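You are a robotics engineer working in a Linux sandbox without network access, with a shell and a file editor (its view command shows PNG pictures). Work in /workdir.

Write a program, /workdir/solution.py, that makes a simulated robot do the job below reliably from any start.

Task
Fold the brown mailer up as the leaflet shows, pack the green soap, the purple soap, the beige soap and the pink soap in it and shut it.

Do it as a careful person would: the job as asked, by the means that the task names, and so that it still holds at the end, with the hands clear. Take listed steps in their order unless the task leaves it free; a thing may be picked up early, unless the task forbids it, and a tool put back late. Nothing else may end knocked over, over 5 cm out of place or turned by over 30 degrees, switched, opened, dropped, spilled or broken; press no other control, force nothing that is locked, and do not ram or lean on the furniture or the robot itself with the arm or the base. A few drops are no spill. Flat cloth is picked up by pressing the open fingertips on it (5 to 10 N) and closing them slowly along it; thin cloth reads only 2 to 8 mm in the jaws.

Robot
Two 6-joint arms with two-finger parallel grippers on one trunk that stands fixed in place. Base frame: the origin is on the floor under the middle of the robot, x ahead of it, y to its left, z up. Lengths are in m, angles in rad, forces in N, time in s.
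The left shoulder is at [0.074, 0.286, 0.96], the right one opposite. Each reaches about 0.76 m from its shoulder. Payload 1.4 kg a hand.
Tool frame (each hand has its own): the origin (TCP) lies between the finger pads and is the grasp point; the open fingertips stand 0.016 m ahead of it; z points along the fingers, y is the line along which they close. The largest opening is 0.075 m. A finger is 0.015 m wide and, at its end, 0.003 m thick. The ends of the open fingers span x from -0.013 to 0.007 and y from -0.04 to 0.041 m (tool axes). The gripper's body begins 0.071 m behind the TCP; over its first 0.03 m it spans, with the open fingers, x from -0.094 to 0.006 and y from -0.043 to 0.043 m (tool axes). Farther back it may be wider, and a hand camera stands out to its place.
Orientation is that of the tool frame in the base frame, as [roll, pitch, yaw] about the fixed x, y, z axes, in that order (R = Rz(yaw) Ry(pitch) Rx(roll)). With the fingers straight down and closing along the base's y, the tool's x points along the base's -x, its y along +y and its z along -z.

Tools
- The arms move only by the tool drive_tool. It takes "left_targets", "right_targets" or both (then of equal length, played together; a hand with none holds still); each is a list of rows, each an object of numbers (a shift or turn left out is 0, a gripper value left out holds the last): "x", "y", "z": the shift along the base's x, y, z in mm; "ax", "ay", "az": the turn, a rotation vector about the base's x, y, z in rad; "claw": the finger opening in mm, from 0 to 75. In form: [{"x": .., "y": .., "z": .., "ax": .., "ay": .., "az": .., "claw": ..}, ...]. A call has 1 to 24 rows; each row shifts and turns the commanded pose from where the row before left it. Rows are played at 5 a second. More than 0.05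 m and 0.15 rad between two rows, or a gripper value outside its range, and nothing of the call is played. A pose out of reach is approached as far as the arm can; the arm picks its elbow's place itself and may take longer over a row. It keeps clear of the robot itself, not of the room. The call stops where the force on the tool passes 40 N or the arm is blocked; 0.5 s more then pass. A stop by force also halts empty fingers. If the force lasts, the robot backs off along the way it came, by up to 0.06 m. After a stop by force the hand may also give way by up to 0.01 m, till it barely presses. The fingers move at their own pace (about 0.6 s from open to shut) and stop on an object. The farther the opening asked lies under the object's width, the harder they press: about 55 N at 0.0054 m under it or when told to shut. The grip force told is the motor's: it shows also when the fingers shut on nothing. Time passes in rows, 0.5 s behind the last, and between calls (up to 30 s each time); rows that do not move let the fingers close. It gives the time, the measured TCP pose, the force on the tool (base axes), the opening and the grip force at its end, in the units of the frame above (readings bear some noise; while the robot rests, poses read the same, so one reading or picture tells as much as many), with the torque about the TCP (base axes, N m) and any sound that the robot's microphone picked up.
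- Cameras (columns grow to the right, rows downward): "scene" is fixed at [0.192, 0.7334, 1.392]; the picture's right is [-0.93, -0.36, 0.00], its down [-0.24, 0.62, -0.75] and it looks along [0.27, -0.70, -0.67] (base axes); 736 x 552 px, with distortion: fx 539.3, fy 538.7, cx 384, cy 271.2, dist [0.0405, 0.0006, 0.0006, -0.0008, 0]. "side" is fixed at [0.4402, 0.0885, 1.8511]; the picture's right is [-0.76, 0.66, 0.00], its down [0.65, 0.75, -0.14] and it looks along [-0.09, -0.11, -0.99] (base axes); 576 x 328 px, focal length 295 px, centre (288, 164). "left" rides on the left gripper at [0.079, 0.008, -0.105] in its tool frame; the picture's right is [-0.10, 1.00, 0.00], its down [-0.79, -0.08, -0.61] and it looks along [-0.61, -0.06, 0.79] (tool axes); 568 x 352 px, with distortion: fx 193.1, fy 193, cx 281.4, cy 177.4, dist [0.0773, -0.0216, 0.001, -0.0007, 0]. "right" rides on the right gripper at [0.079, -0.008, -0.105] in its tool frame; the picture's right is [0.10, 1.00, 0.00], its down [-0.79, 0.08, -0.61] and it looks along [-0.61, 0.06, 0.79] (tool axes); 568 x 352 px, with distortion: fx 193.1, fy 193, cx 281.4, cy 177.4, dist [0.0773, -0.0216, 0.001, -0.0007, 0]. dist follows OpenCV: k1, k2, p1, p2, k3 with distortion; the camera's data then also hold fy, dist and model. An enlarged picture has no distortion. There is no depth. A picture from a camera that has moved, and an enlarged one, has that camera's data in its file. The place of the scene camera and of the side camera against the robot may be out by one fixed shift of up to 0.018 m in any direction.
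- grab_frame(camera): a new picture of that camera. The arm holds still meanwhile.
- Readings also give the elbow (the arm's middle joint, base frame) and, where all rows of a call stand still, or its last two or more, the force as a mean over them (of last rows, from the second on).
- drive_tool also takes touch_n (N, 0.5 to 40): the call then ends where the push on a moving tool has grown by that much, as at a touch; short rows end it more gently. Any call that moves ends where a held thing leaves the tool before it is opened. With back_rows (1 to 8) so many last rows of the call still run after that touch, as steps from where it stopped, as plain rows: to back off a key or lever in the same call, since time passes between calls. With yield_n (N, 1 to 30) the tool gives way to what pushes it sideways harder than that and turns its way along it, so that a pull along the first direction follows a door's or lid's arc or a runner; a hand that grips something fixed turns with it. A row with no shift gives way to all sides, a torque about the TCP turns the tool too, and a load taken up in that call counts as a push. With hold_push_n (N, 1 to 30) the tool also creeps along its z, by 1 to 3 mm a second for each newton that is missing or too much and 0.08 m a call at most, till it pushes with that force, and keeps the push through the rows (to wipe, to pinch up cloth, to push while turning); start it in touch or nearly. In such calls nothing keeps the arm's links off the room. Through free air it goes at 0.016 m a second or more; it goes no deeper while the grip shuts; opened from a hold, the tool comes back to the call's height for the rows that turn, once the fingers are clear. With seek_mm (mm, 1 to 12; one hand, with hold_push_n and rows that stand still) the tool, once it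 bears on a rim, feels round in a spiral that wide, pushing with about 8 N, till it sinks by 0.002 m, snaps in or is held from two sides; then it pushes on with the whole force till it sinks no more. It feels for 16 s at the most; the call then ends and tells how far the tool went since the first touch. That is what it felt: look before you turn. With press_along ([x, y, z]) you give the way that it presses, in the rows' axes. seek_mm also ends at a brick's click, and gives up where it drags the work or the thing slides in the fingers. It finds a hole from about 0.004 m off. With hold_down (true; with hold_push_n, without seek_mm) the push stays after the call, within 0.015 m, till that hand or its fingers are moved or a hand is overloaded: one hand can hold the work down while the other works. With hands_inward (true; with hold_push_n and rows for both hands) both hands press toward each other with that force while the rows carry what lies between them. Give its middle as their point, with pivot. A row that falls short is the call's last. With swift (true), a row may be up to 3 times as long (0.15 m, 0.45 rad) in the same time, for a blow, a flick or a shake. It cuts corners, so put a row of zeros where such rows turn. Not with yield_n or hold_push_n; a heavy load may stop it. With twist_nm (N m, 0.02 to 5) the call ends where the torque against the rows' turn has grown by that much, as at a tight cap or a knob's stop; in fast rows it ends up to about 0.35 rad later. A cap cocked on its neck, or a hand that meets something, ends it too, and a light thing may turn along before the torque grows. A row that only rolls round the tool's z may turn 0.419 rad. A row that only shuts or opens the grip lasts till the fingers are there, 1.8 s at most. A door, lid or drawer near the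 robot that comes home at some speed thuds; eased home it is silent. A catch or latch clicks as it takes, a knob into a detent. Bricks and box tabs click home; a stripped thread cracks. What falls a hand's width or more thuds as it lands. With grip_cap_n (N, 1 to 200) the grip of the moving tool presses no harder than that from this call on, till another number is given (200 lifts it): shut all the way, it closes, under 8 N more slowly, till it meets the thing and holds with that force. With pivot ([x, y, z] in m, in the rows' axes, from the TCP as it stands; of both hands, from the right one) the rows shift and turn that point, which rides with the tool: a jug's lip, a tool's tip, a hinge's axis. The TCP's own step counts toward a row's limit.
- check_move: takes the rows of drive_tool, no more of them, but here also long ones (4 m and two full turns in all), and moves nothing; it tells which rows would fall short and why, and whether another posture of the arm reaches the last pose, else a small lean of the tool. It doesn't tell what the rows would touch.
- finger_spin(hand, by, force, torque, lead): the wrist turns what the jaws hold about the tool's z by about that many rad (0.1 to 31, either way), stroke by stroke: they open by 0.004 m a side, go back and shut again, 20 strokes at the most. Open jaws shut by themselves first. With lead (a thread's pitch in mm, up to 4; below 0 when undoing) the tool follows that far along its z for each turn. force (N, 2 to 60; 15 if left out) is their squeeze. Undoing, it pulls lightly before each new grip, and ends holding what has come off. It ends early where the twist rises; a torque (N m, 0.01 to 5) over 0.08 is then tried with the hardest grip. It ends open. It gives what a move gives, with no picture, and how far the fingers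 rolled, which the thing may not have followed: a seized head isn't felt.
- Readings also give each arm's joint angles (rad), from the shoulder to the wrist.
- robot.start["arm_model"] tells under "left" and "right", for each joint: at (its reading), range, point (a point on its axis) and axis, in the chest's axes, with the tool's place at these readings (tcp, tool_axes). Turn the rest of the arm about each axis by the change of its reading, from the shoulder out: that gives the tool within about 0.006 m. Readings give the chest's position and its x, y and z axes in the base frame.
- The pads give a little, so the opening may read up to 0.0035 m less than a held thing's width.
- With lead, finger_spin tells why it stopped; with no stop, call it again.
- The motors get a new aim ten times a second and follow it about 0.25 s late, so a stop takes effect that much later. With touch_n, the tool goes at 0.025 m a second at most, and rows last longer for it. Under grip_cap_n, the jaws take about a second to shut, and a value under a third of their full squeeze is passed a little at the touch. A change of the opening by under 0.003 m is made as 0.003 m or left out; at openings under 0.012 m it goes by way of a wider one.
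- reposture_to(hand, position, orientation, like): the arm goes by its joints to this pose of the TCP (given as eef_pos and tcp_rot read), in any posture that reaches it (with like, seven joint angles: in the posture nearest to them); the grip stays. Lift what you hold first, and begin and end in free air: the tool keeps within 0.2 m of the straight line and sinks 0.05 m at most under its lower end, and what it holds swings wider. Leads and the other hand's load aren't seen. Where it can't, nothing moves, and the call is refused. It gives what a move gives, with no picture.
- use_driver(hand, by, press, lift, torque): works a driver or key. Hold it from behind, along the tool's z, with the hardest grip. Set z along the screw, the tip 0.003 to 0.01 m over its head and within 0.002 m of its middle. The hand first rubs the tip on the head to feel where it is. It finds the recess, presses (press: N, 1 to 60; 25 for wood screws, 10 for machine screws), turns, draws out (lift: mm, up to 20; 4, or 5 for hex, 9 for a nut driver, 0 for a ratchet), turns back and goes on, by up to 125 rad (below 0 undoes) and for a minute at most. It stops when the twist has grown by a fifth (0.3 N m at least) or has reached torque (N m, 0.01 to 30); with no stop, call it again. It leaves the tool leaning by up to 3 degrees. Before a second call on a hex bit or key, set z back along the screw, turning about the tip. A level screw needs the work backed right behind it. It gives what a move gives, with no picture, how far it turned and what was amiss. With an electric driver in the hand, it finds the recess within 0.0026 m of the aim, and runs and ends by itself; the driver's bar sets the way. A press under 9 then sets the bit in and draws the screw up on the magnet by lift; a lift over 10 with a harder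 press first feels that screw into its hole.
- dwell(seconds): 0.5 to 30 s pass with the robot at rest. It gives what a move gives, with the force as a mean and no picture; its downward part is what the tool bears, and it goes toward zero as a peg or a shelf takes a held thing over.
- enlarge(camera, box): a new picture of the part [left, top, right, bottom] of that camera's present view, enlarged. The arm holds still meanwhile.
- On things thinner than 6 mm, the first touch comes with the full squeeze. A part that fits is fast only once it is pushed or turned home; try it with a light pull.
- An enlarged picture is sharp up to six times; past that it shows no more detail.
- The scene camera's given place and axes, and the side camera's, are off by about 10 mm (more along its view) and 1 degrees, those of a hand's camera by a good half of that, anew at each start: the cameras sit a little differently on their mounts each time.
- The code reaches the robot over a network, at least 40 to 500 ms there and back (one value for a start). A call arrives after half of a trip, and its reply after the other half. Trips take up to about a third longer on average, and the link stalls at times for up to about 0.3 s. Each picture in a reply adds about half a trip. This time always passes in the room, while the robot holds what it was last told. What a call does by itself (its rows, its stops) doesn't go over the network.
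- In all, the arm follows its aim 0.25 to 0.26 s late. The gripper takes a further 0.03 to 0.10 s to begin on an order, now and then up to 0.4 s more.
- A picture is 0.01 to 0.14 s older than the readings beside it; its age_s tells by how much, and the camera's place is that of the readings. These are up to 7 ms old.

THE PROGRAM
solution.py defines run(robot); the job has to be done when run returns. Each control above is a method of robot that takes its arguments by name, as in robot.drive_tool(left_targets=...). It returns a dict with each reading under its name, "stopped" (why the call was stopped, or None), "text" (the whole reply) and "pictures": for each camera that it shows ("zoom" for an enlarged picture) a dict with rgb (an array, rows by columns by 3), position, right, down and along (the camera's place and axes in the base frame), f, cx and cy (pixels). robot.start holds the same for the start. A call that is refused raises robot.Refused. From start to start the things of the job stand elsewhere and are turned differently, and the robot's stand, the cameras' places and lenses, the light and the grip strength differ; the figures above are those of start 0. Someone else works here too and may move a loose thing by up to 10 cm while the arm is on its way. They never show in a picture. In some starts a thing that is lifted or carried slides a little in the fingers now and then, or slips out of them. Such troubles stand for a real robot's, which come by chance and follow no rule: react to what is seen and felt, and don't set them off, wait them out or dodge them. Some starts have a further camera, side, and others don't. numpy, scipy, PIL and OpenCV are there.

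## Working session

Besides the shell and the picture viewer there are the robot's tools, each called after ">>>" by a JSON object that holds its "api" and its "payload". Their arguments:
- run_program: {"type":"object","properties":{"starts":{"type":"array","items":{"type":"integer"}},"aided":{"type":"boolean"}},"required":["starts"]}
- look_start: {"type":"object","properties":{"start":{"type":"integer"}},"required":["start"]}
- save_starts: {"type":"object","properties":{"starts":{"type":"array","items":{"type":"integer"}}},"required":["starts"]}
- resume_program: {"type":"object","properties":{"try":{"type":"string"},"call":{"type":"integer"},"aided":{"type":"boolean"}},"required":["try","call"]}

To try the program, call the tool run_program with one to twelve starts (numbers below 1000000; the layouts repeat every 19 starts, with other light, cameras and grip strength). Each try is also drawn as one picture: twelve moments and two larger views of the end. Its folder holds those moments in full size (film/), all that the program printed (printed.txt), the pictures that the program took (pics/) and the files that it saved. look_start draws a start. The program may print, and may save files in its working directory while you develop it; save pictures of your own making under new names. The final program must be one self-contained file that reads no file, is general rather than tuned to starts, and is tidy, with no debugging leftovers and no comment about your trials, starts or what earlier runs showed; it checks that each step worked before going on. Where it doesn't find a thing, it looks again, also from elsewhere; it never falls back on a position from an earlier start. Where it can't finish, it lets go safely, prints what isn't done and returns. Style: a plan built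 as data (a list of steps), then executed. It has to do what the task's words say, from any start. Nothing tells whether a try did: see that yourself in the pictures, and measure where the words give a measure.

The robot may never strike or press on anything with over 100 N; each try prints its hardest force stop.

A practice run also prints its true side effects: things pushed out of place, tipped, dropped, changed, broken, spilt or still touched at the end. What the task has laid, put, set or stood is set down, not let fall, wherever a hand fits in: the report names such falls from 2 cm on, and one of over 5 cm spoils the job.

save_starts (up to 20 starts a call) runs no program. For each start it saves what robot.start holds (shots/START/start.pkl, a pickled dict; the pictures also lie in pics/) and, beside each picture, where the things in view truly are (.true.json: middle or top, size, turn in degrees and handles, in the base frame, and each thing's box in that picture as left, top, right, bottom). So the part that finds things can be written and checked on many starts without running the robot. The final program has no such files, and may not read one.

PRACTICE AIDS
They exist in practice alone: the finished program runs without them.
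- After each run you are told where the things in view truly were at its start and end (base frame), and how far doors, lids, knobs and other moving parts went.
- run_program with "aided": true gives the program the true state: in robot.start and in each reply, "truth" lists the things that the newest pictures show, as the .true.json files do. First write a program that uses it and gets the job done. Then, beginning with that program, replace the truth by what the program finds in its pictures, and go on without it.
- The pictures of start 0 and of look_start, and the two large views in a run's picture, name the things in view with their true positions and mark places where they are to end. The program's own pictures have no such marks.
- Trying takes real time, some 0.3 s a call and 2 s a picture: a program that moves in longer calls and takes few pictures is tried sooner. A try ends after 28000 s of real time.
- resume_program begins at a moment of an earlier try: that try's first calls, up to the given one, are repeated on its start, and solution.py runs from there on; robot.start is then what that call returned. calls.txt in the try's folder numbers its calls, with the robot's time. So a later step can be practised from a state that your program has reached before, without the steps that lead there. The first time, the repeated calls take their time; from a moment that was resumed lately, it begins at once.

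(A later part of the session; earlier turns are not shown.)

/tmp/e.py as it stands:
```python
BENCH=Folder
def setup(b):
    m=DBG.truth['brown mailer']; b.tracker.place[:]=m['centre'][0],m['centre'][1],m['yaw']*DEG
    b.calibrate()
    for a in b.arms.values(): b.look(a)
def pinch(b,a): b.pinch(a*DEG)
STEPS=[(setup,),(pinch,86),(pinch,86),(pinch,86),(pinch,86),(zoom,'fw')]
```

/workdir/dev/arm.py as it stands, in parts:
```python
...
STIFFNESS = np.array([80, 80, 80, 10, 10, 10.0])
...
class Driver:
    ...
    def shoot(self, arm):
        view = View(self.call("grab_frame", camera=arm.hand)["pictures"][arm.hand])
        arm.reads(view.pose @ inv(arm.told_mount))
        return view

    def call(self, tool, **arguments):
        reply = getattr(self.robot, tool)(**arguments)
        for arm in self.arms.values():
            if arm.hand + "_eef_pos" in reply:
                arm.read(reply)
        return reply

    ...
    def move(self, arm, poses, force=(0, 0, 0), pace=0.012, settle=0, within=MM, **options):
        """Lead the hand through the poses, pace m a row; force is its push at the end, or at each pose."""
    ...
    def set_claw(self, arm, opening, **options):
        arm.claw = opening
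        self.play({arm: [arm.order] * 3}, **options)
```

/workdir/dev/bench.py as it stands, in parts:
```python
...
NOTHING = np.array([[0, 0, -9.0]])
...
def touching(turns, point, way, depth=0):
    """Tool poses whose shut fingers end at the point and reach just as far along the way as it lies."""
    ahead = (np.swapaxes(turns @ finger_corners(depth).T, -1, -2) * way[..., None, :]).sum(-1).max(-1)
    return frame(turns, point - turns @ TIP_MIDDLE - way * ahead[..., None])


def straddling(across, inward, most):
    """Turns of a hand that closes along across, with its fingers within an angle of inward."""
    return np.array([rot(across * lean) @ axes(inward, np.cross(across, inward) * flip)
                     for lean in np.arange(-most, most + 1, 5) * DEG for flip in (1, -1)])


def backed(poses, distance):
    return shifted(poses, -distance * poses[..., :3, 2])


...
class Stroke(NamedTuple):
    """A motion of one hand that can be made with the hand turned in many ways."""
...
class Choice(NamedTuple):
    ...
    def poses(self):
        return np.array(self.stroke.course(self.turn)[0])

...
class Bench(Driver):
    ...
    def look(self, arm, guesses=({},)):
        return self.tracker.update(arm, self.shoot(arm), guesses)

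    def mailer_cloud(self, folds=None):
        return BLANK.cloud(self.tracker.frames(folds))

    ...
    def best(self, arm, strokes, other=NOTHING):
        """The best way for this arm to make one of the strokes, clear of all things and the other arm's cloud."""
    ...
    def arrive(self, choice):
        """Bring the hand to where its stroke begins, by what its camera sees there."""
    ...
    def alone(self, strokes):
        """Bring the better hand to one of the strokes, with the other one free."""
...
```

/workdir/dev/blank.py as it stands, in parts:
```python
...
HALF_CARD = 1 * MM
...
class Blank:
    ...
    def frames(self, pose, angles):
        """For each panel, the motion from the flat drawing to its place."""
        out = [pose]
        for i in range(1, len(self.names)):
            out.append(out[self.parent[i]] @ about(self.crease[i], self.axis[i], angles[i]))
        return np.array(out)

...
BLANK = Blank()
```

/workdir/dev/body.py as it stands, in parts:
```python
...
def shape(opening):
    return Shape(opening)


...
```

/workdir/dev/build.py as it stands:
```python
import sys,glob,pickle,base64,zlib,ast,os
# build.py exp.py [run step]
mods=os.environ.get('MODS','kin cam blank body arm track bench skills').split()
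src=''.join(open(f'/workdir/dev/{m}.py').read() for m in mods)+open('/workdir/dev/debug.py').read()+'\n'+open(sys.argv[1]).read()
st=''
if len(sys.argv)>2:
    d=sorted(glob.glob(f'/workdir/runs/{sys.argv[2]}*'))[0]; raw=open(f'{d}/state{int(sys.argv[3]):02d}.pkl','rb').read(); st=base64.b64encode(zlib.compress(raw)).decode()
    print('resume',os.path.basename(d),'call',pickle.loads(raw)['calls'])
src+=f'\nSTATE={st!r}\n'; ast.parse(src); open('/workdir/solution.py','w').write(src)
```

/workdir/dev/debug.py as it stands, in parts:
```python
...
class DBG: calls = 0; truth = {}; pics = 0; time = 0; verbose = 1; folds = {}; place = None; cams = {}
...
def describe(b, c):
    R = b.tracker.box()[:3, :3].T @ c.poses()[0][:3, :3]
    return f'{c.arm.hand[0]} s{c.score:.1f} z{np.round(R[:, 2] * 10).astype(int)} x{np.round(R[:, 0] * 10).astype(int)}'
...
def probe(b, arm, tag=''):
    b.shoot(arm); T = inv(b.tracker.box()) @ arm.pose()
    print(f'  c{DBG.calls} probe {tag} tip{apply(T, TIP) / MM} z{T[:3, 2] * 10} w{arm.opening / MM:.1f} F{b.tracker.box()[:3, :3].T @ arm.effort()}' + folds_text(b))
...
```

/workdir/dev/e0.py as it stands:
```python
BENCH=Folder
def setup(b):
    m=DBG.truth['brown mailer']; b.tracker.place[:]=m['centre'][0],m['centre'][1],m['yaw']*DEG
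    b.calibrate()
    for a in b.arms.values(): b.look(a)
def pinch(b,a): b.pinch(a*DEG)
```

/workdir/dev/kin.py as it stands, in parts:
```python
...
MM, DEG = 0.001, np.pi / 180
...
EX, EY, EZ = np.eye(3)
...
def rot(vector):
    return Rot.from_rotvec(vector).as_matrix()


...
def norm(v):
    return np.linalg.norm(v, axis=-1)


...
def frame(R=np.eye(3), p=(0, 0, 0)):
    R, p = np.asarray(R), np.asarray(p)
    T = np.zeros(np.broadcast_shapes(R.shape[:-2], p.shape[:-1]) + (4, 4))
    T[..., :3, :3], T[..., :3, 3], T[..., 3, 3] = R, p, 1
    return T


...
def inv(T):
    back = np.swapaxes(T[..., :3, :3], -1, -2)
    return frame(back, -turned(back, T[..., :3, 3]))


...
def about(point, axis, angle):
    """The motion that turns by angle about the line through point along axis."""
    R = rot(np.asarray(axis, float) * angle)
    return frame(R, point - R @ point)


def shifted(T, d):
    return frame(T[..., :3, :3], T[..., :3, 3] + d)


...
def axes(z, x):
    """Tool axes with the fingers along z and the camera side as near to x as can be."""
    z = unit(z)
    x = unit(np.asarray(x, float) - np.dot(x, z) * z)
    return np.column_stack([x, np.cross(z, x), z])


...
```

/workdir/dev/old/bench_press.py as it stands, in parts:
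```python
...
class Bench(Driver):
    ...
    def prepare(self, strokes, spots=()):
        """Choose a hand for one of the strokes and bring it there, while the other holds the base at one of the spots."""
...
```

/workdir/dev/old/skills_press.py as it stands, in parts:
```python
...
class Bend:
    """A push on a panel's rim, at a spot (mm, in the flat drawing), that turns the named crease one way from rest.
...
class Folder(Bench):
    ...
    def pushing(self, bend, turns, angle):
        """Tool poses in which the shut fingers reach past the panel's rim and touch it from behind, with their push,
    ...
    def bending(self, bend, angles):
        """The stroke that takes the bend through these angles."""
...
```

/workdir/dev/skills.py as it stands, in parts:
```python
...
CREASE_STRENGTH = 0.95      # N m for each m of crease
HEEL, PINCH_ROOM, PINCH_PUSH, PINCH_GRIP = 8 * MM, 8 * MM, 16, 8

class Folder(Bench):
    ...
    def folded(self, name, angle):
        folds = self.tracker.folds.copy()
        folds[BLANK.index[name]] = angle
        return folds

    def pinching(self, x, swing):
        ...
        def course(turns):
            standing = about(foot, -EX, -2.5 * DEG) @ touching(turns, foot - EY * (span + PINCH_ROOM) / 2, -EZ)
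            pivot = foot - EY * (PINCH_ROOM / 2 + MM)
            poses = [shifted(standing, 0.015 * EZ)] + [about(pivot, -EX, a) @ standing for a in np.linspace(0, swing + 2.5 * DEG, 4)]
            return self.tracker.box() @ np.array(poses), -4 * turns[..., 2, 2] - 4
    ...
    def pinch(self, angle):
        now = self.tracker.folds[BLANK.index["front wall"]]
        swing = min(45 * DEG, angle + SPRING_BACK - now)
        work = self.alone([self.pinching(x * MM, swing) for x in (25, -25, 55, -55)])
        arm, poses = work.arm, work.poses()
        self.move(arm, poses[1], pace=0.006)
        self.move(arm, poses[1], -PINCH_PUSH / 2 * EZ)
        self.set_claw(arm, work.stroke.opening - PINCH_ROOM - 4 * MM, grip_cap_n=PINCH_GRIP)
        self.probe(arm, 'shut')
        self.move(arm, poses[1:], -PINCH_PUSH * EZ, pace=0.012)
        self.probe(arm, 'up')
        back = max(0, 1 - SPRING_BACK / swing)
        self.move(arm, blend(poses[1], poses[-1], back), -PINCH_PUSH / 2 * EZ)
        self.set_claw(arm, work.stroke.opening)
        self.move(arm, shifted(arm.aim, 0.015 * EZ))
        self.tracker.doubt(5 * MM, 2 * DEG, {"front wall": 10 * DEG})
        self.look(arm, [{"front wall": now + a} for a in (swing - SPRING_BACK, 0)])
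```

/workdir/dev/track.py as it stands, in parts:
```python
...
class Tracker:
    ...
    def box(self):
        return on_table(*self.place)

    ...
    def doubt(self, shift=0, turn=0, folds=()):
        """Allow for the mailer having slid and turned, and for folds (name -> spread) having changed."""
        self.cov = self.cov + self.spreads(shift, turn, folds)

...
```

View /tmp/m.png

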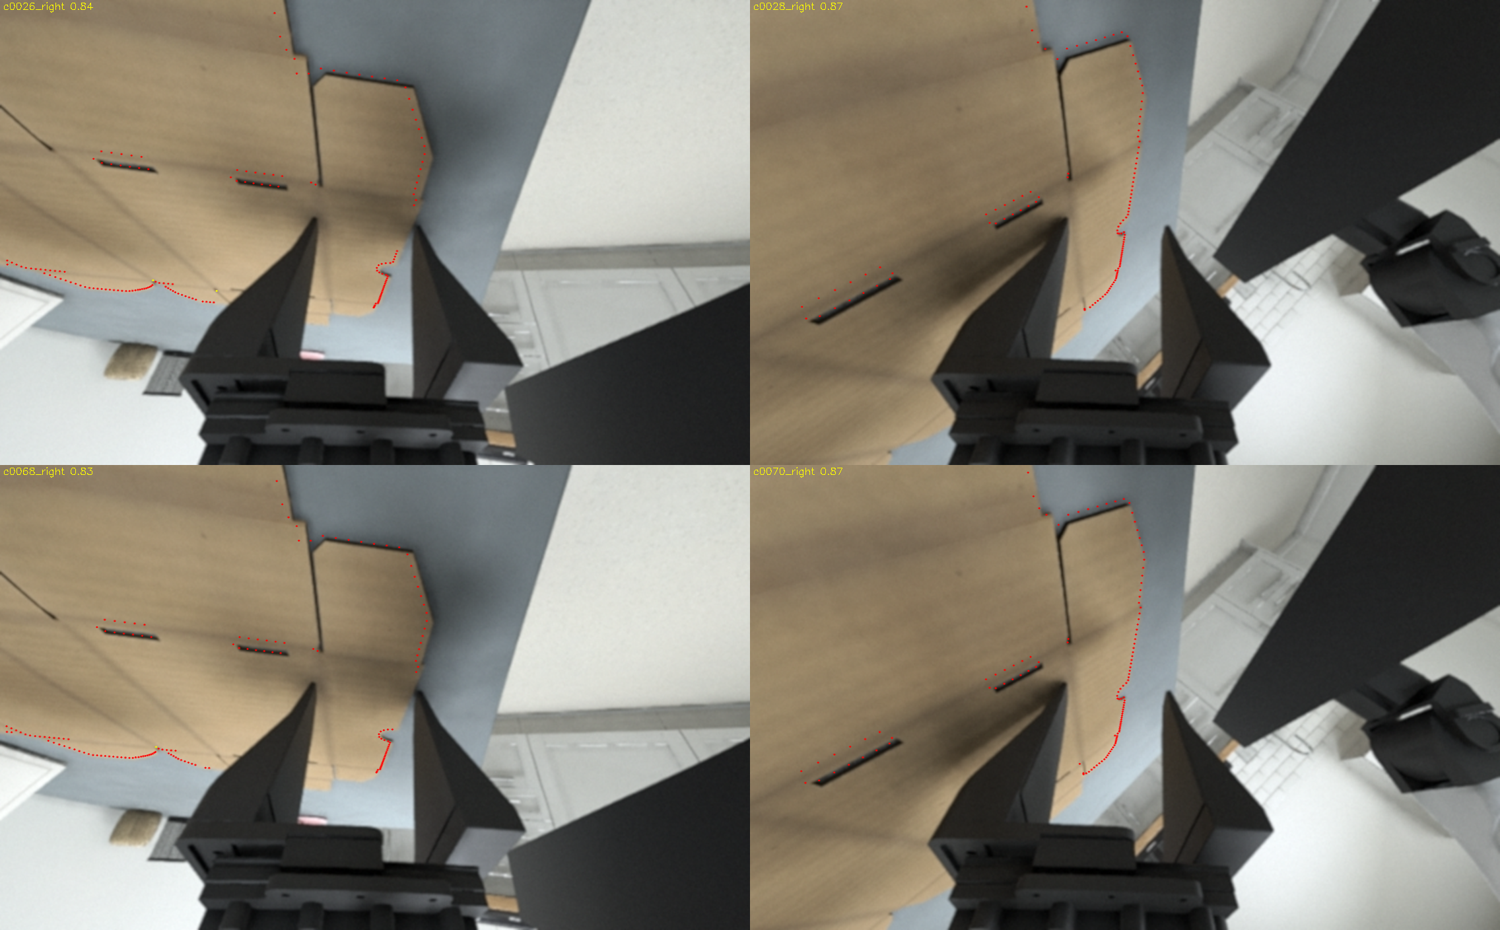

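```bash
cd /workdir && (cat dev/e0.py; cat <<'E'
def trial(b,close,cap,press,pre,lean=0,heel=12,tilt=2.5,swing=15):
    DBG.verbose=0; arm=b.arms['left']; i=1; b.tracker.folds[i]=0; x=-30*MM
    span=(heel+52.1)*MM; foot=np.array([x,(-56.2+heel)*MM,HALF_CARD]); room=8*MM
    turns=np.array([rot(EY*lean*DEG)@axes(-EZ,EX*f) for f in (1,-1)])
    def course(turns):
        standing=about(foot,-EX,-tilt*DEG)@touching(turns,foot-EY*(span+room)/2,-EZ); pivot=foot-EY*(room/2+MM)
        return b.tracker.box()@np.array([shifted(standing,0.015*EZ)]+[about(pivot,-EX,a)@standing for a in np.linspace(0,(swing+tilt)*DEG,3)]),np.zeros(turns.shape[:-2])
    c=b.best(arm,[Stroke(course,turns,[NOTHING]*4,span+room)]); b.arrive(c); poses=c.poses()
    b.move(arm,poses[1],pace=0.006); b.move(arm,poses[1],-pre*EZ)
    b.set_claw(arm,span-close*MM,grip_cap_n=cap); o=f'w{arm.opening/MM:.1f} g{DBG.reply["left_grasp_force"]}'
    b.move(arm,poses[1],-press*EZ); o+=f' w{arm.opening/MM:.1f} g{DBG.reply["left_grasp_force"]}'
    b.move(arm,poses[1:],-press*EZ); o+=f' w{arm.opening/MM:.1f} g{DBG.reply["left_grasp_force"]}'
    b.shoot(arm); print('    ',o,DBG.fresh.get('front wall'))
    b.move(arm,poses[1],-3*EZ); b.set_claw(arm,span+room); b.move(arm,poses[0]); b.tracker.doubt(5*MM,2*DEG); b.look(arm)
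STEPS=[(setup,)]+[(trial,*a) for a in [(10,8,16,8),(10,14,24,12),(10,14,24,20),(8,20,25,20),(10,8,16,8,0,12,5),(10,14,24,12,20),(10,14,24,12,-20),(10,5,12,5)]]
E
) > /tmp/e.py; python3 dev/build.py /tmp/e.py 024 1
```

```text
resume 024_start11 call 18
```

>>> {"api": "resume_program", "payload": {"try": "024_start11", "call": 18, "aided": true}}

```text
start 11: the program ran to its end; ended at 70 s after 35 calls; force stops 1, the hardest at 40 N; side effects: sampler is still touched; picture: runs/027_start11/film.png
truly, at the start (base frame, m): brown mailer middle [0.373, 0.154, 0.741], turned -109.0 degrees; green soap middle [0.428, -0.239, 0.754], turned 149.0 degrees; brown mailer inside top [0.377, 0.152, 0.742], turned -109.0 degrees; purple soap middle [0.358, -0.204, 0.754], turned 152.0 degrees; beige soap middle [0.396, -0.303, 0.754], turned 155.0 degrees; pink soap middle [0.326, -0.269, 0.754], turned 158.0 degrees; green soap tray middle [0.377, -0.254, 0.745], turned 154.0 degrees; brown mailer right front ear middle [0.261, 0.077, 0.741], turned to -0.0 degrees (shut 90.0, open 0.0); brown mailer right wall top middle [0.327, 0.019, 0.741], turned to 0.0 degrees (shut 90.0, open 0.0); brown mailer right inner wall middle [0.318, -0.008, 0.741], turned to 0.0 degrees (shut 90.0, open 0.0); brown mailer right outer wall middle [0.337, 0.046, 0.741], turned to -0.0 degrees (shut 90.0, open 0.0); brown mailer right back ear middle [0.415, 0.024, 0.741], turned to 0.0 degrees (shut 90.0, open 0.0); brown mailer front wall middle [0.295, 0.18, 0.741], turned to 0.0 degrees (shut 90.0, open 0.0); brown mailer back wall middle [0.451, 0.127, 0.741], turned to -0.0 degrees (shut 90.0, open 0.0); brown mailer right lid wing middle [0.498, 0.009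, 0.741], turned to 0.0 degrees (shut 90.0, open 0.0); brown mailer left front ear middle [0.332, 0.283, 0.741], turned to -0.0 degrees (shut 90.0, open 0.0)
truly, at the end (base frame, m): brown mailer middle [0.368, 0.155, 0.741], turned -109.0 degrees; green soap middle [0.428, -0.239, 0.754], turned 149.0 degrees; brown mailer inside top [0.372, 0.153, 0.743], turned -109.0 degrees; purple soap middle [0.358, -0.204, 0.754], turned 152.0 degrees; beige soap middle [0.396, -0.303, 0.754], turned 155.0 degrees; pink soap middle [0.326, -0.269, 0.754], turned 158.0 degrees; brown mailer front wall middle [0.291, 0.182, 0.744], turned to 5.3 degrees (shut 90.0, open 0.0); brown mailer left front ear middle [0.327, 0.284, 0.744], turned to 0.0 degrees (shut 90.0, open 0.0); brown mailer left outer wall middle [0.405, 0.262, 0.741], turned to 0.0 degrees (shut 90.0, open 0.0); brown mailer left wall top middle [0.415, 0.289, 0.741], turned to -0.0 degrees (shut 90.0, open 0.0); brown mailer right front ear middle [0.256, 0.079, 0.744], turned to 0.0 degrees (shut 90.0, open 0.0); brown mailer left inner wall middle [0.424, 0.316, 0.741], turned to -0.0 degrees (shut 90.0, open 0.0); brown mailer right outer wall middle [0.331, 0.047, 0.741], turned to 0.0 degrees (shut 90.0, open 0.0); brown mailer back wall middle [0.446, 0.128, 0.741], turned to -0.0 degrees (shut 90.0, open 0.0); brown mailer left back ear middle [0.48, 0.231, 0.741], turned to 0.0 degrees (shut 90.0, open 0.0); green soap tray middle [0.377, -0.254, 0.745], turned 154.0 degrees
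truly, parts that move: brown mailer right front ear turns from 90 (shut) to 0 (open) degrees: -0 at the start, -0 to -0 on the way, 0 at the end; brown mailer right wall top turns from 90 (shut) to 0 (open) degrees: 0 at the start, 0 to 0 on the way, 0 at the end; brown mailer right inner wall turns from 90 (shut) to 0 (open) degrees: 0 at the start, 0 to 0 on the way, 0 at the end; brown mailer right outer wall turns from 90 (shut) to 0 (open) degrees: -0 at the start, -0 to -0 on the way, 0 at the end; brown mailer right back ear turns from 90 (shut) to 0 (open) degrees: 0 at the start, 0 to 0 on the way, 0 at the end; brown mailer front wall turns from 90 (shut) to 0 (open) degrees: 0 at the start, 0 to 20.9 on the way, 5.3 at the end; brown mailer back wall turns from 90 (shut) to 0 (open) degrees: -0 at the start, -0.1 to -0 on the way, -0 at the end; brown mailer right lid wing turns from 90 (shut) to 0 (open) degrees: 0 at the start, 0 to 0 on the way, 0 at the end
== 1 c18 t0 real0 cpu0 trial 10 8 16 8
     w57.7 g6.8 w57.7 g6.7 w56.8 g5.2 19.8
== 2 c32 t40 real26 cpu1 trial 10 14 24 12
   ! c39 left ft [-0.2, 3.1, 29.2] mine [  0.5  -2.1 -34.3] q [-0.2  0.4  2.4  0.3 -0.  -1.4] tau [-0.8  6.9  3.9 -0.3  1.2 -0.2]
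     w58.5 g11.2 w58.5 g11.3 w57.7 g15.2 20.9
== 3 c45 t61 real56 cpu1 trial 10 14 24 20
   !! c51 stopped: stopped in row 1 (left hand): the force on the tool passed its limit at 40 N (the readings are from after the stop); the commanded pose is now the mea
Traceback (most recent call last):
  File "solution.py", line 1124, in run
    try: step[0](b, *step[1:])
         ~~~~~~~^^^^^^^^^^^^^^
  File "solution.py", line 1145, in trial
    b.set_claw(arm,span-close*MM,grip_cap_n=cap); o=f'w{arm.opening/MM:.1f} g{DBG.reply["left_grasp_force"]}'
    ~~~~~~~~~~^^^^^^^^^^^^^^^^^^^^^^^^^^^^^^^^^^
  File "solution.py", line 633, in set_claw
    self.play({arm: [arm.order] * 3}, **options)
    ~~~~~~~~~^^^^^^^^^^^^^^^^^^^^^^^^^^^^^^^^^^^
  File "solution.py", line 609, in play
    raise Trouble(reply["stopped"] or "the arm fell short")
<run_path>.Trouble: stopped in row 1 (left hand): the force on the tool passed its limit at 40 N (the readings are from after the stop); the commanded pose is now the measured one

== end c53 t69 real66
```

```bash
cd /workdir && sed -i 's/HEEL, PINCH_ROOM, PINCH_PUSH, PINCH_GRIP = 8 \* MM, 8 \* MM, 16, 8/HEEL, PINCH_ROOM, PINCH_PUSH, PINCH_GRIP = 13 * MM, 8 * MM, 14, 8/; s/PINCH_ROOM - 4 \* MM, grip/PINCH_ROOM - 10 * MM, grip/; s/pivot = foot - EY \* (PINCH_ROOM \/ 2 + MM)/pivot = foot - EY * (PINCH_ROOM \/ 2 + 3 * MM)/' dev/skills.py && (cat dev/e0.py; echo "STEPS=[(setup,),(pinch,86),(pinch,86),(pinch,86),(pinch,86),(zoom,'fw')]") > /tmp/e.py; python3 dev/build.py /tmp/e.py 024 1
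```

```text
resume 024_start11 call 18
```

>>> {"api": "resume_program", "payload": {"try": "024_start11", "call": 18, "aided": true}}

```text
start 11: the program ran to its end; ended at 97 s after 58 calls; force stops 0; side effects: none; picture: runs/028_start11/film.png
truly, at the start (base frame, m): brown mailer middle [0.373, 0.154, 0.741], turned -109.0 degrees; green soap middle [0.428, -0.239, 0.754], turned 149.0 degrees; brown mailer inside top [0.377, 0.152, 0.742], turned -109.0 degrees; purple soap middle [0.358, -0.204, 0.754], turned 152.0 degrees; beige soap middle [0.396, -0.303, 0.754], turned 155.0 degrees; pink soap middle [0.326, -0.269, 0.754], turned 158.0 degrees; green soap tray middle [0.377, -0.254, 0.745], turned 154.0 degrees; brown mailer right front ear middle [0.261, 0.077, 0.741], turned to -0.0 degrees (shut 90.0, open 0.0); brown mailer right wall top middle [0.327, 0.019, 0.741], turned to 0.0 degrees (shut 90.0, open 0.0); brown mailer right inner wall middle [0.318, -0.008, 0.741], turned to 0.0 degrees (shut 90.0, open 0.0); brown mailer right outer wall middle [0.337, 0.046, 0.741], turned to -0.0 degrees (shut 90.0, open 0.0); brown mailer right back ear middle [0.415, 0.024, 0.741], turned to 0.0 degrees (shut 90.0, open 0.0); brown mailer front wall middle [0.295, 0.18, 0.741], turned to 0.0 degrees (shut 90.0, open 0.0); brown mailer back wall middle [0.451, 0.127, 0.741], turned to -0.0 degrees (shut 90.0, open 0.0); brown mailer right lid wing middle [0.498, 0.009, 0.741], turned to 0.0 degrees (shut 90.0, open 0.0); brown mailer left front ear middle [0.332, 0.283, 0.741], turned to -0.0 degrees (shut 90.0, open 0.0)
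truly, at the end (base frame, m): brown mailer middle [0.376, 0.155, 0.741], turned -109.0 degrees; green soap middle [0.428, -0.239, 0.754], turned 149.0 degrees; brown mailer inside top [0.38, 0.154, 0.743], turned -109.0 degrees; purple soap middle [0.358, -0.204, 0.754], turned 152.0 degrees; beige soap middle [0.396, -0.303, 0.754], turned 155.0 degrees; pink soap middle [0.326, -0.269, 0.754], turned 158.0 degrees; brown mailer right front ear middle [0.27, 0.076, 0.757], turned to 0.0 degrees (shut 90.0, open 0.0); brown mailer front wall middle [0.304, 0.18, 0.758], turned to 40.0 degrees (shut 90.0, open 0.0); brown mailer right outer wall middle [0.34, 0.048, 0.741], turned to 0.1 degrees (shut 90.0, open 0.0); brown mailer right wall top middle [0.331, 0.02, 0.741], turned to 0.0 degrees (shut 90.0, open 0.0); brown mailer right inner wall middle [0.322, -0.007, 0.741], turned to 0.0 degrees (shut 90.0, open 0.0); brown mailer right back ear middle [0.418, 0.026, 0.741], turned to 0.0 degrees (shut 90.0, open 0.0); brown mailer back wall middle [0.455, 0.129, 0.741], turned to -0.0 degrees (shut 90.0, open 0.0); brown mailer left front ear middle [0.34, 0.282, 0.757], turned to 0.0 degrees (shut 90.0, open 0.0); brown mailer left outer wall middle [0.413, 0.263, 0.741], turned to 0.1 degrees (shut 90.0, open 0.0); brown mailer left wall top middle [0.422, 0.29, 0.741], turned to -0.0 degrees (shut 90.0, open 0.0)
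truly, parts that move: brown mailer right front ear turns from 90 (shut) to 0 (open) degrees: -0 at the start, -0 to -0 on the way, 0 at the end; brown mailer right wall top turns from 90 (shut) to 0 (open) degrees: 0 at the start, 0 to 0 on the way, 0 at the end; brown mailer right inner wall turns from 90 (shut) to 0 (open) degrees: 0 at the start, 0 to 0 on the way, 0 at the end; brown mailer right outer wall turns from 90 (shut) to 0 (open) degrees: -0 at the start, -0 to 0.1 on the way, 0.1 at the end; brown mailer right back ear turns from 90 (shut) to 0 (open) degrees: 0 at the start, 0 to 0 on the way, 0 at the end; brown mailer front wall turns from 90 (shut) to 0 (open) degrees: 0 at the start, 0 to 79.4 on the way, 40 at the end; brown mailer back wall turns from 90 (shut) to 0 (open) degrees: -0 at the start, -0 to -0 on the way, -0 at the end; brown mailer right lid wing turns from 90 (shut) to 0 (open) degrees: 0 at the start, 0 to 0 on the way, 0 at the end
== 1 c18 t0 real0 cpu0 pinch 86
  c18 arrive r s1.4 z[-3  0 -9] x[ 9  0 -3]
  c20 look r 0.88/181 d6.8 tip[ 60.9 -89.8  14.5] F[-1.6  0.2 -5.5] M(373, 154, 741, -109, 0) est[ 377.4  153.7 -108.6]
  c26 probe shut tip[ 54.3 -81.    2.9] z[-3.4  0.3 -9.4] w57.1 F[ -1.7   0.5 -12.7] M(370, 155, 741, -109, 0) est[ 377.4  153.7 -108.6]
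  c28 probe up tip[ 52.2 -69.8  24.9] z[-3.4 -6.6 -6.7] w55.2 F[  0.3   1.2 -12.2] fw=0~0(18)
  c32 look r 0.89/122 d1.6 tip[ 58.3 -79.3  21.2] F[1.4 2.  4.7] fw=19~1(18) M(371, 155, 741, -109, 0) est[ 378.3  155.  -108.8]
== 2 c32 t39 real26 cpu1 pinch 86
  c32 arrive r s1.3 z[-3  0 -9] x[ 9  0 -3]
  c34 look r 0.84/147 d1.3 tip[ 57.7 -81.2   7.7] F[-0.4  0.5  3.8]
  c40 probe shut tip[ 54.6 -83.2   2.8] z[-3.4  0.4 -9.4] w51.8 F[-0.2  0.8 -9.7] M(369, 155, 741, -109, 0) est[ 377.8  154.9 -108.8]
  c42 probe up tip[ 52.9 -70.5  22.4] z[-3.3 -6.5 -6.8] w51.0 F[  0.7   1.7 -11.2] fw=18~1(59)
  c46 look r 0.88/118 d1.9 tip[ 57.8 -77.6  21.8] F[1.3 1.8 4.5] fw=28~1(28) M(372, 155, 741, -109, 0) est[ 379.2  155.6 -108.7]
== 3 c46 t58 real48 cpu2 pinch 86
  c46 arrive r s1.3 z[-3  0 -9] x[ 9  0 -3]
  c48 look r 0.80/174 d2.3 tip[ 53.1 -78.2  17.7] F[-1.8  1.1 -5.8]
  c54 probe shut tip[ 54.3 -80.8   2.7] z[-3.4  0.4 -9.4] w49.6 F[-0.3 -0.3 -9.7] M(369, 156, 741, -109, 0) est[ 377.8  155.8 -108.6]
  c56 probe up tip[ 52.4 -68.   21.2] z[-3.3 -6.5 -6.8] w48.7 F[  0.5   1.6 -11.1] fw=28~1(71) M(369, 156, 741, -110, 0) est[ 377.8  155.8 -108.6]
  c60 look r 0.86/106 d2.0 tip[ 57.9 -74.7  21.9] F[1.3 1.6 5.4] fw=36~1(35) M(372, 156, 741, -109, 0) est[ 379.2  156.3 -108.9]
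== 4 c60 t76 real70 cpu3 pinch 86
  c60 arrive r s1.3 z[-3  0 -9] x[ 9  0 -3]
  c62 look r 0.82/169 d2.0 tip[ 53.4 -77.7  17.7] F[-2.   1.  -6.1]
  c68 probe shut tip[ 53.8 -77.1   3. ] z[-3.4  0.4 -9.4] w46.8 F[ -2.2  -0.3 -13.3] M(369, 157, 741, -110, 0) est[ 377.9  156.6 -108.8]
  c70 probe up tip[ 52.1 -65.8  20.3] z[-3.4 -6.5 -6.8] w45.9 F[  0.6   1.3 -11.3] fw=35~1(79)
  c74 look r 0.88/125 d6.3 tip[ 56.3 -78.3  23.6] F[1.1 1.6 5.2] fw=39~1(40) M(376, 155, 741, -109, 0) est[ 383.   155.6 -108.4]
== 5 c74 t96 real92 cpu3 zoom fw
  c76 zoom fw
== end c76 t96 real94
```

```bash
cd /workdir && cat >> dev/skills.py <<'E'

    def gripping(self, panel, spot, states, lean=60):
        """The stroke that takes the panel by its faces at a spot of its rim, and follows it through these folds."""
        i, spot = BLANK.index[panel], np.array([*spot, 0]) * MM
        inward = -BLANK.normals[np.argmin(norm(BLANK.points - spot) + (BLANK.beyond >= 0))]

        def course(turns):
            poses = [self.tracker.frames(folds)[i] @ frame(turns, spot + GRIP_DEPTH * inward) for folds in states]
            return [backed(poses[0], GRIP_DEPTH + 0.025), *poses], turns[..., 2] @ inward
        return Stroke(course, straddling(EZ, inward, lean), [self.mailer_cloud(folds) for folds in [states[0], *states]], GRIP_OPENING)
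E
sed -i 's/^HEEL, PINCH_ROOM/GRIP_DEPTH, GRIP_OPENING = 8 * MM, 16 * MM\nHEEL, PINCH_ROOM/' dev/skills.py
(cat dev/e0.py; cat <<'E'
def twist(b,angle,wait=0,name='front wall'):
    i=BLANK.index[name]; now=b.tracker.folds[i]; angle*=DEG; DBG.verbose=0
    states=[b.folded(name,a) for a in np.linspace(now,angle,6)]
    w=b.alone([b.gripping(name,(x,-108.3),states) for x in (25,-25,55,-55)]); arm=w.arm; poses=w.poses(); print('   ',describe(b,w))
    b.move(arm,poses[1],pace=0.008,settle=1); b.set_claw(arm,0,grip_cap_n=200)
    b.move(arm,poses[1:],-5*EZ,pace=0.015); b.probe(arm,'top'); print('    w',arm.opening,DBG.reply.get('stopped'),(arm.order-arm.q)*STIFFNESS)
    if wait: b.call('dwell',seconds=wait); b.probe(arm,'waited'); print('    ',(arm.order-arm.q)*STIFFNESS)
    rest=max(now,0.59*(angle-12*DEG)); T=b.tracker.frames(states[0])[i]
    back=[b.tracker.frames(b.folded(name,a))[i]@inv(T)@poses[1] for a in np.linspace(angle,rest,5)]
    b.move(arm,back,pace=0.015); b.set_claw(arm,GRIP_OPENING); b.move(arm,backed(arm.aim,0.035)); DBG.verbose=1
    b.tracker.doubt(6*MM,3*DEG,{name:10*DEG}); b.look(arm,[{name:rest+d*DEG} for d in (0,15,30)])
STEPS=[(setup,),(pinch,86),(pinch,86),(pinch,86),(pinch,86),(zoom,'fw'),(twist,90),(twist,90,15),(twist,115),(twist,135),(twist,145),(twist,145,15),(zoom,'fw')]
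E
) > /tmp/e.py; python3 dev/build.py /tmp/e.py 028 6
```

```text
resume 028_start11 call 76
```

```bash
cd /workdir && tail -3 runs/028_start11/calls.txt | cut -c1-200; head -3 runs/028_start11/calls.txt | cut -c1-200
```

```text
74 96.0 s grab_frame
75 96.5 s grab_frame
76 96.8 s enlarge
1 1.4 s reposture_to
2 4.1 s drive_tool
3 5.4 s drive_tool
```

>>> {"api": "resume_program", "payload": {"try": "028_start11", "call": 76, "aided": true}}

```text
start 11: the program ran to its end; ended at 97 s after 0 calls; force stops 0; side effects: none; picture: runs/029_start11/film.png
truly, at the start (base frame, m): brown mailer middle [0.373, 0.154, 0.741], turned -109.0 degrees; green soap middle [0.428, -0.239, 0.754], turned 149.0 degrees; brown mailer inside top [0.377, 0.152, 0.742], turned -109.0 degrees; purple soap middle [0.358, -0.204, 0.754], turned 152.0 degrees; beige soap middle [0.396, -0.303, 0.754], turned 155.0 degrees; pink soap middle [0.326, -0.269, 0.754], turned 158.0 degrees; green soap tray middle [0.377, -0.254, 0.745], turned 154.0 degrees; brown mailer right front ear middle [0.261, 0.077, 0.741], turned to -0.0 degrees (shut 90.0, open 0.0); brown mailer right wall top middle [0.327, 0.019, 0.741], turned to 0.0 degrees (shut 90.0, open 0.0); brown mailer right inner wall middle [0.318, -0.008, 0.741], turned to 0.0 degrees (shut 90.0, open 0.0); brown mailer right outer wall middle [0.337, 0.046, 0.741], turned to -0.0 degrees (shut 90.0, open 0.0); brown mailer right back ear middle [0.415, 0.024, 0.741], turned to 0.0 degrees (shut 90.0, open 0.0); brown mailer front wall middle [0.295, 0.18, 0.741], turned to 0.0 degrees (shut 90.0, open 0.0); brown mailer back wall middle [0.451, 0.127, 0.741], turned to -0.0 degrees (shut 90.0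, open 0.0); brown mailer right lid wing middle [0.498, 0.009, 0.741], turned to 0.0 degrees (shut 90.0, open 0.0); brown mailer left front ear middle [0.332, 0.283, 0.741], turned to -0.0 degrees (shut 90.0, open 0.0)
truly, at the end (base frame, m): brown mailer middle [0.376, 0.155, 0.741], turned -109.0 degrees; green soap middle [0.428, -0.239, 0.754], turned 149.0 degrees; brown mailer inside top [0.38, 0.154, 0.743], turned -109.0 degrees; purple soap middle [0.358, -0.204, 0.754], turned 152.0 degrees; beige soap middle [0.396, -0.303, 0.754], turned 155.0 degrees; pink soap middle [0.326, -0.269, 0.754], turned 158.0 degrees; brown mailer right front ear middle [0.27, 0.076, 0.757], turned to 0.0 degrees (shut 90.0, open 0.0); brown mailer front wall middle [0.304, 0.18, 0.758], turned to 40.0 degrees (shut 90.0, open 0.0); brown mailer right outer wall middle [0.34, 0.048, 0.741], turned to 0.1 degrees (shut 90.0, open 0.0); brown mailer right wall top middle [0.331, 0.02, 0.741], turned to 0.0 degrees (shut 90.0, open 0.0); brown mailer right inner wall middle [0.322, -0.007, 0.741], turned to 0.0 degrees (shut 90.0, open 0.0); brown mailer right back ear middle [0.418, 0.026, 0.741], turned to 0.0 degrees (shut 90.0, open 0.0); brown mailer back wall middle [0.455, 0.129, 0.741], turned to -0.0 degrees (shut 90.0, open 0.0); brown mailer left front ear middle [0.34, 0.282, 0.757], turned to 0.0 degrees (shut 90.0, open 0.0); brown mailer left outer wall middle [0.413, 0.263, 0.741], turned to 0.1 degrees (shut 90.0, open 0.0); brown mailer left wall top middle [0.422, 0.29, 0.741], turned to -0.0 degrees (shut 90.0, open 0.0)
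truly, parts that move: brown mailer right front ear turns from 90 (shut) to 0 (open) degrees: -0 at the start, -0 to -0 on the way, 0 at the end; brown mailer right wall top turns from 90 (shut) to 0 (open) degrees: 0 at the start, 0 to 0 on the way, 0 at the end; brown mailer right inner wall turns from 90 (shut) to 0 (open) degrees: 0 at the start, 0 to 0 on the way, 0 at the end; brown mailer right outer wall turns from 90 (shut) to 0 (open) degrees: -0 at the start, -0 to 0.1 on the way, 0.1 at the end; brown mailer right back ear turns from 90 (shut) to 0 (open) degrees: 0 at the start, 0 to 0 on the way, 0 at the end; brown mailer front wall turns from 90 (shut) to 0 (open) degrees: 0 at the start, 0 to 79.4 on the way, 40 at the end; brown mailer back wall turns from 90 (shut) to 0 (open) degrees: -0 at the start, -0 to -0 on the way, -0 at the end; brown mailer right lid wing turns from 90 (shut) to 0 (open) degrees: 0 at the start, 0 to 0 on the way, 0 at the end
== 6 c76 t0 real0 cpu0 twist 90
Traceback (most recent call last):
  File "solution.py", line 1135, in run
    try: step[0](b, *step[1:])
         ~~~~~~~^^^^^^^^^^^^^^
  File "solution.py", line 1150, in twist
    w=b.alone([b.gripping(name,(x,-108.3),states) for x in (25,-25,55,-55)]); arm=w.arm; poses=w.poses(); print('   ',describe(b,w))
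  File "solution.py", line 967, in alone
    raise Trouble("no hand gets there")
<run_path>.Trouble: no hand gets there

== end c76 t0 real0
```

```bash
cd /workdir && cat > /tmp/e.py <<'E'
BENCH=Folder; BRACING=np.array([0.6,0.6,0]); HOLDING_PUSH=14
def push(b,angle,wait=0,name='front wall'):
    global SPRING_BACK,CREASE_STRENGTH
    i=BLANK.index[name]; rest=b.tracker.folds.copy(); angle*=DEG; DBG.verbose=0
    SPRING_BACK=0.41*angle+7*DEG; CREASE_STRENGTH=0.95*SPRING_BACK/(20*DEG)*0.7
    bends=[Bend(name,s,rest,1,0,b.tracker.frames()) for s in [(25,-108.3),(-25,-108.3),(60,-108.3),(-60,-108.3)]]
    strokes=[b.bending(x,np.linspace(rest[i],angle,4)) for x in bends]
    w=b.prepare(strokes,[(0,0.04),(0.05,0.04),(-0.05,0.04)]); arm=w.arm; bend=bends[[s is w.stroke for s in strokes].index(True)]; print('   ',describe(b,w))
    def follow(a0,a1,k=1):
        poses,forces,_=zip(*(b.pushing(bend,w.turn,a) for a in np.linspace(a0,a1,12))); b.move(arm,poses,np.array(forces)*k,pace=0.01)
    follow(rest[i],angle); b.probe(arm,'top')
    if wait: b.call('dwell',seconds=wait); b.probe(arm,'waited')
    follow(angle,rest[i]-5*DEG,0); b.move(arm,w.poses()[0]); DBG.verbose=1
    b.tracker.doubt(6*MM,3*DEG,{name:10*DEG}); b.look(arm,[{name:0.59*(angle-12*DEG)+d*DEG} for d in (0,15,30)])
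def wait(b): b.call('dwell',seconds=20); b.probe(b.arms['left'])
STEPS=[None]*6+[(push,95),(push,95,15),(wait,),(push,120),(push,140),(push,160),(push,172),(zoom,'fw')]
E
MODS="kin cam blank body arm track old/bench_press old/skills_press" python3 dev/build.py /tmp/e.py 028 6
```

```text
resume 028_start11 call 76
```

>>> {"api": "resume_program", "payload": {"try": "028_start11", "call": 76, "aided": true}}

```text
start 11: the program ran to its end; ended at 221 s after 66 calls; force stops 0; side effects: sampler is still touched; picture: runs/030_start11/film.png
truly, at the start (base frame, m): brown mailer middle [0.373, 0.154, 0.741], turned -109.0 degrees; green soap middle [0.428, -0.239, 0.754], turned 149.0 degrees; brown mailer inside top [0.377, 0.152, 0.742], turned -109.0 degrees; purple soap middle [0.358, -0.204, 0.754], turned 152.0 degrees; beige soap middle [0.396, -0.303, 0.754], turned 155.0 degrees; pink soap middle [0.326, -0.269, 0.754], turned 158.0 degrees; green soap tray middle [0.377, -0.254, 0.745], turned 154.0 degrees; brown mailer right front ear middle [0.261, 0.077, 0.741], turned to -0.0 degrees (shut 90.0, open 0.0); brown mailer right wall top middle [0.327, 0.019, 0.741], turned to 0.0 degrees (shut 90.0, open 0.0); brown mailer right inner wall middle [0.318, -0.008, 0.741], turned to 0.0 degrees (shut 90.0, open 0.0); brown mailer right outer wall middle [0.337, 0.046, 0.741], turned to -0.0 degrees (shut 90.0, open 0.0); brown mailer right back ear middle [0.415, 0.024, 0.741], turned to 0.0 degrees (shut 90.0, open 0.0); brown mailer front wall middle [0.295, 0.18, 0.741], turned to 0.0 degrees (shut 90.0, open 0.0); brown mailer back wall middle [0.451, 0.127, 0.741], turned to -0.0 degrees (shut 90.0, open 0.0); brown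 mailer right lid wing middle [0.498, 0.009, 0.741], turned to 0.0 degrees (shut 90.0, open 0.0); brown mailer left front ear middle [0.332, 0.283, 0.741], turned to -0.0 degrees (shut 90.0, open 0.0)
truly, at the end (base frame, m): brown mailer middle [0.4, 0.137, 0.741], turned -93.0 degrees; green soap middle [0.428, -0.239, 0.754], turned 149.0 degrees; brown mailer inside top [0.404, 0.137, 0.742], turned -93.0 degrees; purple soap middle [0.358, -0.204, 0.754], turned 152.0 degrees; beige soap middle [0.396, -0.303, 0.754], turned 155.0 degrees; pink soap middle [0.326, -0.269, 0.754], turned 158.0 degrees; brown mailer right front ear middle [0.324, 0.036, 0.766], turned to -36.8 degrees (shut 90.0, open 0.0); brown mailer left back ear middle [0.486, 0.242, 0.741], turned to 0.0 degrees (shut 90.0, open 0.0); brown mailer left outer wall middle [0.405, 0.25, 0.741], turned to 0.0 degrees (shut 90.0, open 0.0); brown mailer back wall middle [0.483, 0.133, 0.741], turned to 0.0 degrees (shut 90.0, open 0.0); brown mailer front wall middle [0.343, 0.139, 0.767], turned to 88.3 degrees (shut 90.0, open 0.0); brown mailer left wall top middle [0.406, 0.279, 0.741], turned to -0.0 degrees (shut 90.0, open 0.0); brown mailer right outer wall middle [0.395, 0.023, 0.741], turned to 0.0 degrees (shut 90.0, open 0.0); brown mailer left front ear middle [0.333, 0.244, 0.766], turned to -36.7 degrees (shut 90.0, open 0.0); brown mailer left inner wall middle [0.408, 0.308, 0.741], turned to -0.0 degrees (shut 90.0, open 0.0); brown mailer right wall top middle [0.394, -0.006, 0.741], turned to -0.0 degrees (shut 90.0, open 0.0)
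truly, parts that move: brown mailer right front ear turns from 90 (shut) to 0 (open) degrees: -0 at the start, -71.3 to -0 on the way, -36.8 at the end; brown mailer right wall top turns from 90 (shut) to 0 (open) degrees: 0 at the start, 0 to 0 on the way, -0 at the end; brown mailer right inner wall turns from 90 (shut) to 0 (open) degrees: 0 at the start, 0 to 0 on the way, -0 at the end; brown mailer right outer wall turns from 90 (shut) to 0 (open) degrees: -0 at the start, -0 to 0.1 on the way, 0 at the end; brown mailer right back ear turns from 90 (shut) to 0 (open) degrees: 0 at the start, 0 to 0 on the way, 0 at the end; brown mailer front wall turns from 90 (shut) to 0 (open) degrees: 0 at the start, 0 to 161.2 on the way, 88.3 at the end; brown mailer back wall turns from 90 (shut) to 0 (open) degrees: -0 at the start, -0 to -0 on the way, 0 at the end; brown mailer right lid wing turns from 90 (shut) to 0 (open) degrees: 0 at the start, 0 to 0 on the way, 0 at the end
== 6 c76 t0 real0 cpu0 push 95
    r s4.1 z[-3  3 -9] x[ 9  4 -2]
  c90 probe top tip[ 64.5 -48.   46.2] z[-2.7  3.1 -9.1] w0.0 F[-2.3  3.7 -0. ] fw=39~1(82) M(383, 150, 741, -104, 0) est[ 375.6  156.7 -109.2]
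  c93 look r 0.82/198 d23.5 tip[  49.6 -126.9   16.6] F[ 1.1 -0.9  3.8] fw=43~1(43)
== 7 c93 t128 real36 cpu4 push 95 15
    r s4.1 z[-3  3 -9] x[ 9  4 -2]
  c98 probe top tip[ 65.4 -49.4  43.2] z[-2.7  3.2 -9.1] w0.0 F[-0.5  4.1 -3.4] fw=42~1(86) M(390, 144, 741, -99, 0) est[ 387.3  148.8 -104. ]
  c100 probe waited tip[ 65.5 -48.3  43.3] z[-2.6  3.2 -9.1] w0.0 F[-0.7  4.  -3.2] M(391, 143, 741, -99, 0) est[ 387.3  148.8 -104. ]
  c103 look r 0.82/179 d20.7 tip[  47.4 -123.3   18.2] F[ 1.4 -1.1  4.1] fw=49~1(50)
== 8 c103 t154 real73 cpu5 wait
  c105 probe  tip[-54.9  40.    0.7] z[ 1.6 -0.9 -9.8] w0.0 F[  0.7   0.4 -16.2]
== 9 c105 t175 real100 cpu5 push 120
    r s4.2 z[-4  4 -8] x[ 9  1 -4]
  c110 probe top tip[ 62.7 -26.6  41.9] z[-4.1  4.6 -7.9] w0.0 F[-2.7  5.7 -7.8] fw=49~1(114) M(399, 137, 741, -93, 0) est[395.3 142.4 -98.9]
  c113 look r 0.76/265 d22.4 tip[  44.8 -119.9   26.2] F[ 1.8 -1.5  4.2] fw=60~1(58)
== 10 c113 t185 real118 cpu6 push 140
    r s4.2 z[-4  4 -8] x[ 9  1 -4]
  c119 probe top tip[ 56.6 -22.5  32.1] z[-4.1  4.4 -8. ] w0.0 F[ -3.4   7.7 -12.4] fw=60~0(140) rfe=0~0(-8) lfe=0~0(-8) M(400, 137, 741, -93, 0) est[403.1 136.6 -92.8]
  c122 look r 0.89/257 d1.8 tip[ 61.9 -99.2  33. ] F[ 2.3 -2.   5. ] fw=76~1(73) rfe=0~0(-1) lfe=0~0(-1)
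== 11 c122 t197 real136 cpu7 push 160
    r s4.2 z[-4  4 -8] x[ 9  1 -4]
  c128 probe top tip[ 63.1 -22.6  23.2] z[-3.9  4.2 -8.2] w0.0 F[ -6.    9.8 -20.5] fw=76~0(149) rfe=0~0(-28) lfe=0~0(-28)
  c131 look r 0.81/243 d1.7 tip[ 63.6 -85.   45.3] F[ 2.2 -2.1  4.6] fw=84~1(81) rfe=0~0(-18) lfe=0~0(-18)
== 12 c131 t208 real154 cpu8 push 172
    r s4.2 z[-4  4 -8] x[ 9  1 -4]
  c137 probe top tip[ 58.9 -21.6  16.3] z[-4.   4.1 -8.2] w0.0 F[ -6.    8.9 -21.9] fw=84~1(161) rfe=0~0(-71) lfe=0~0(-71)
  c140 look r 0.81/240 d0.6 tip[ 63.6 -79.   46.6] F[ 2.3 -2.3  5.1] fw=91~1(88) rfe=0~0(-37) lfe=0~0(-37)
== 13 c140 t220 real171 cpu9 zoom fw
  c142 zoom fw
== end c142 t220 real173
```

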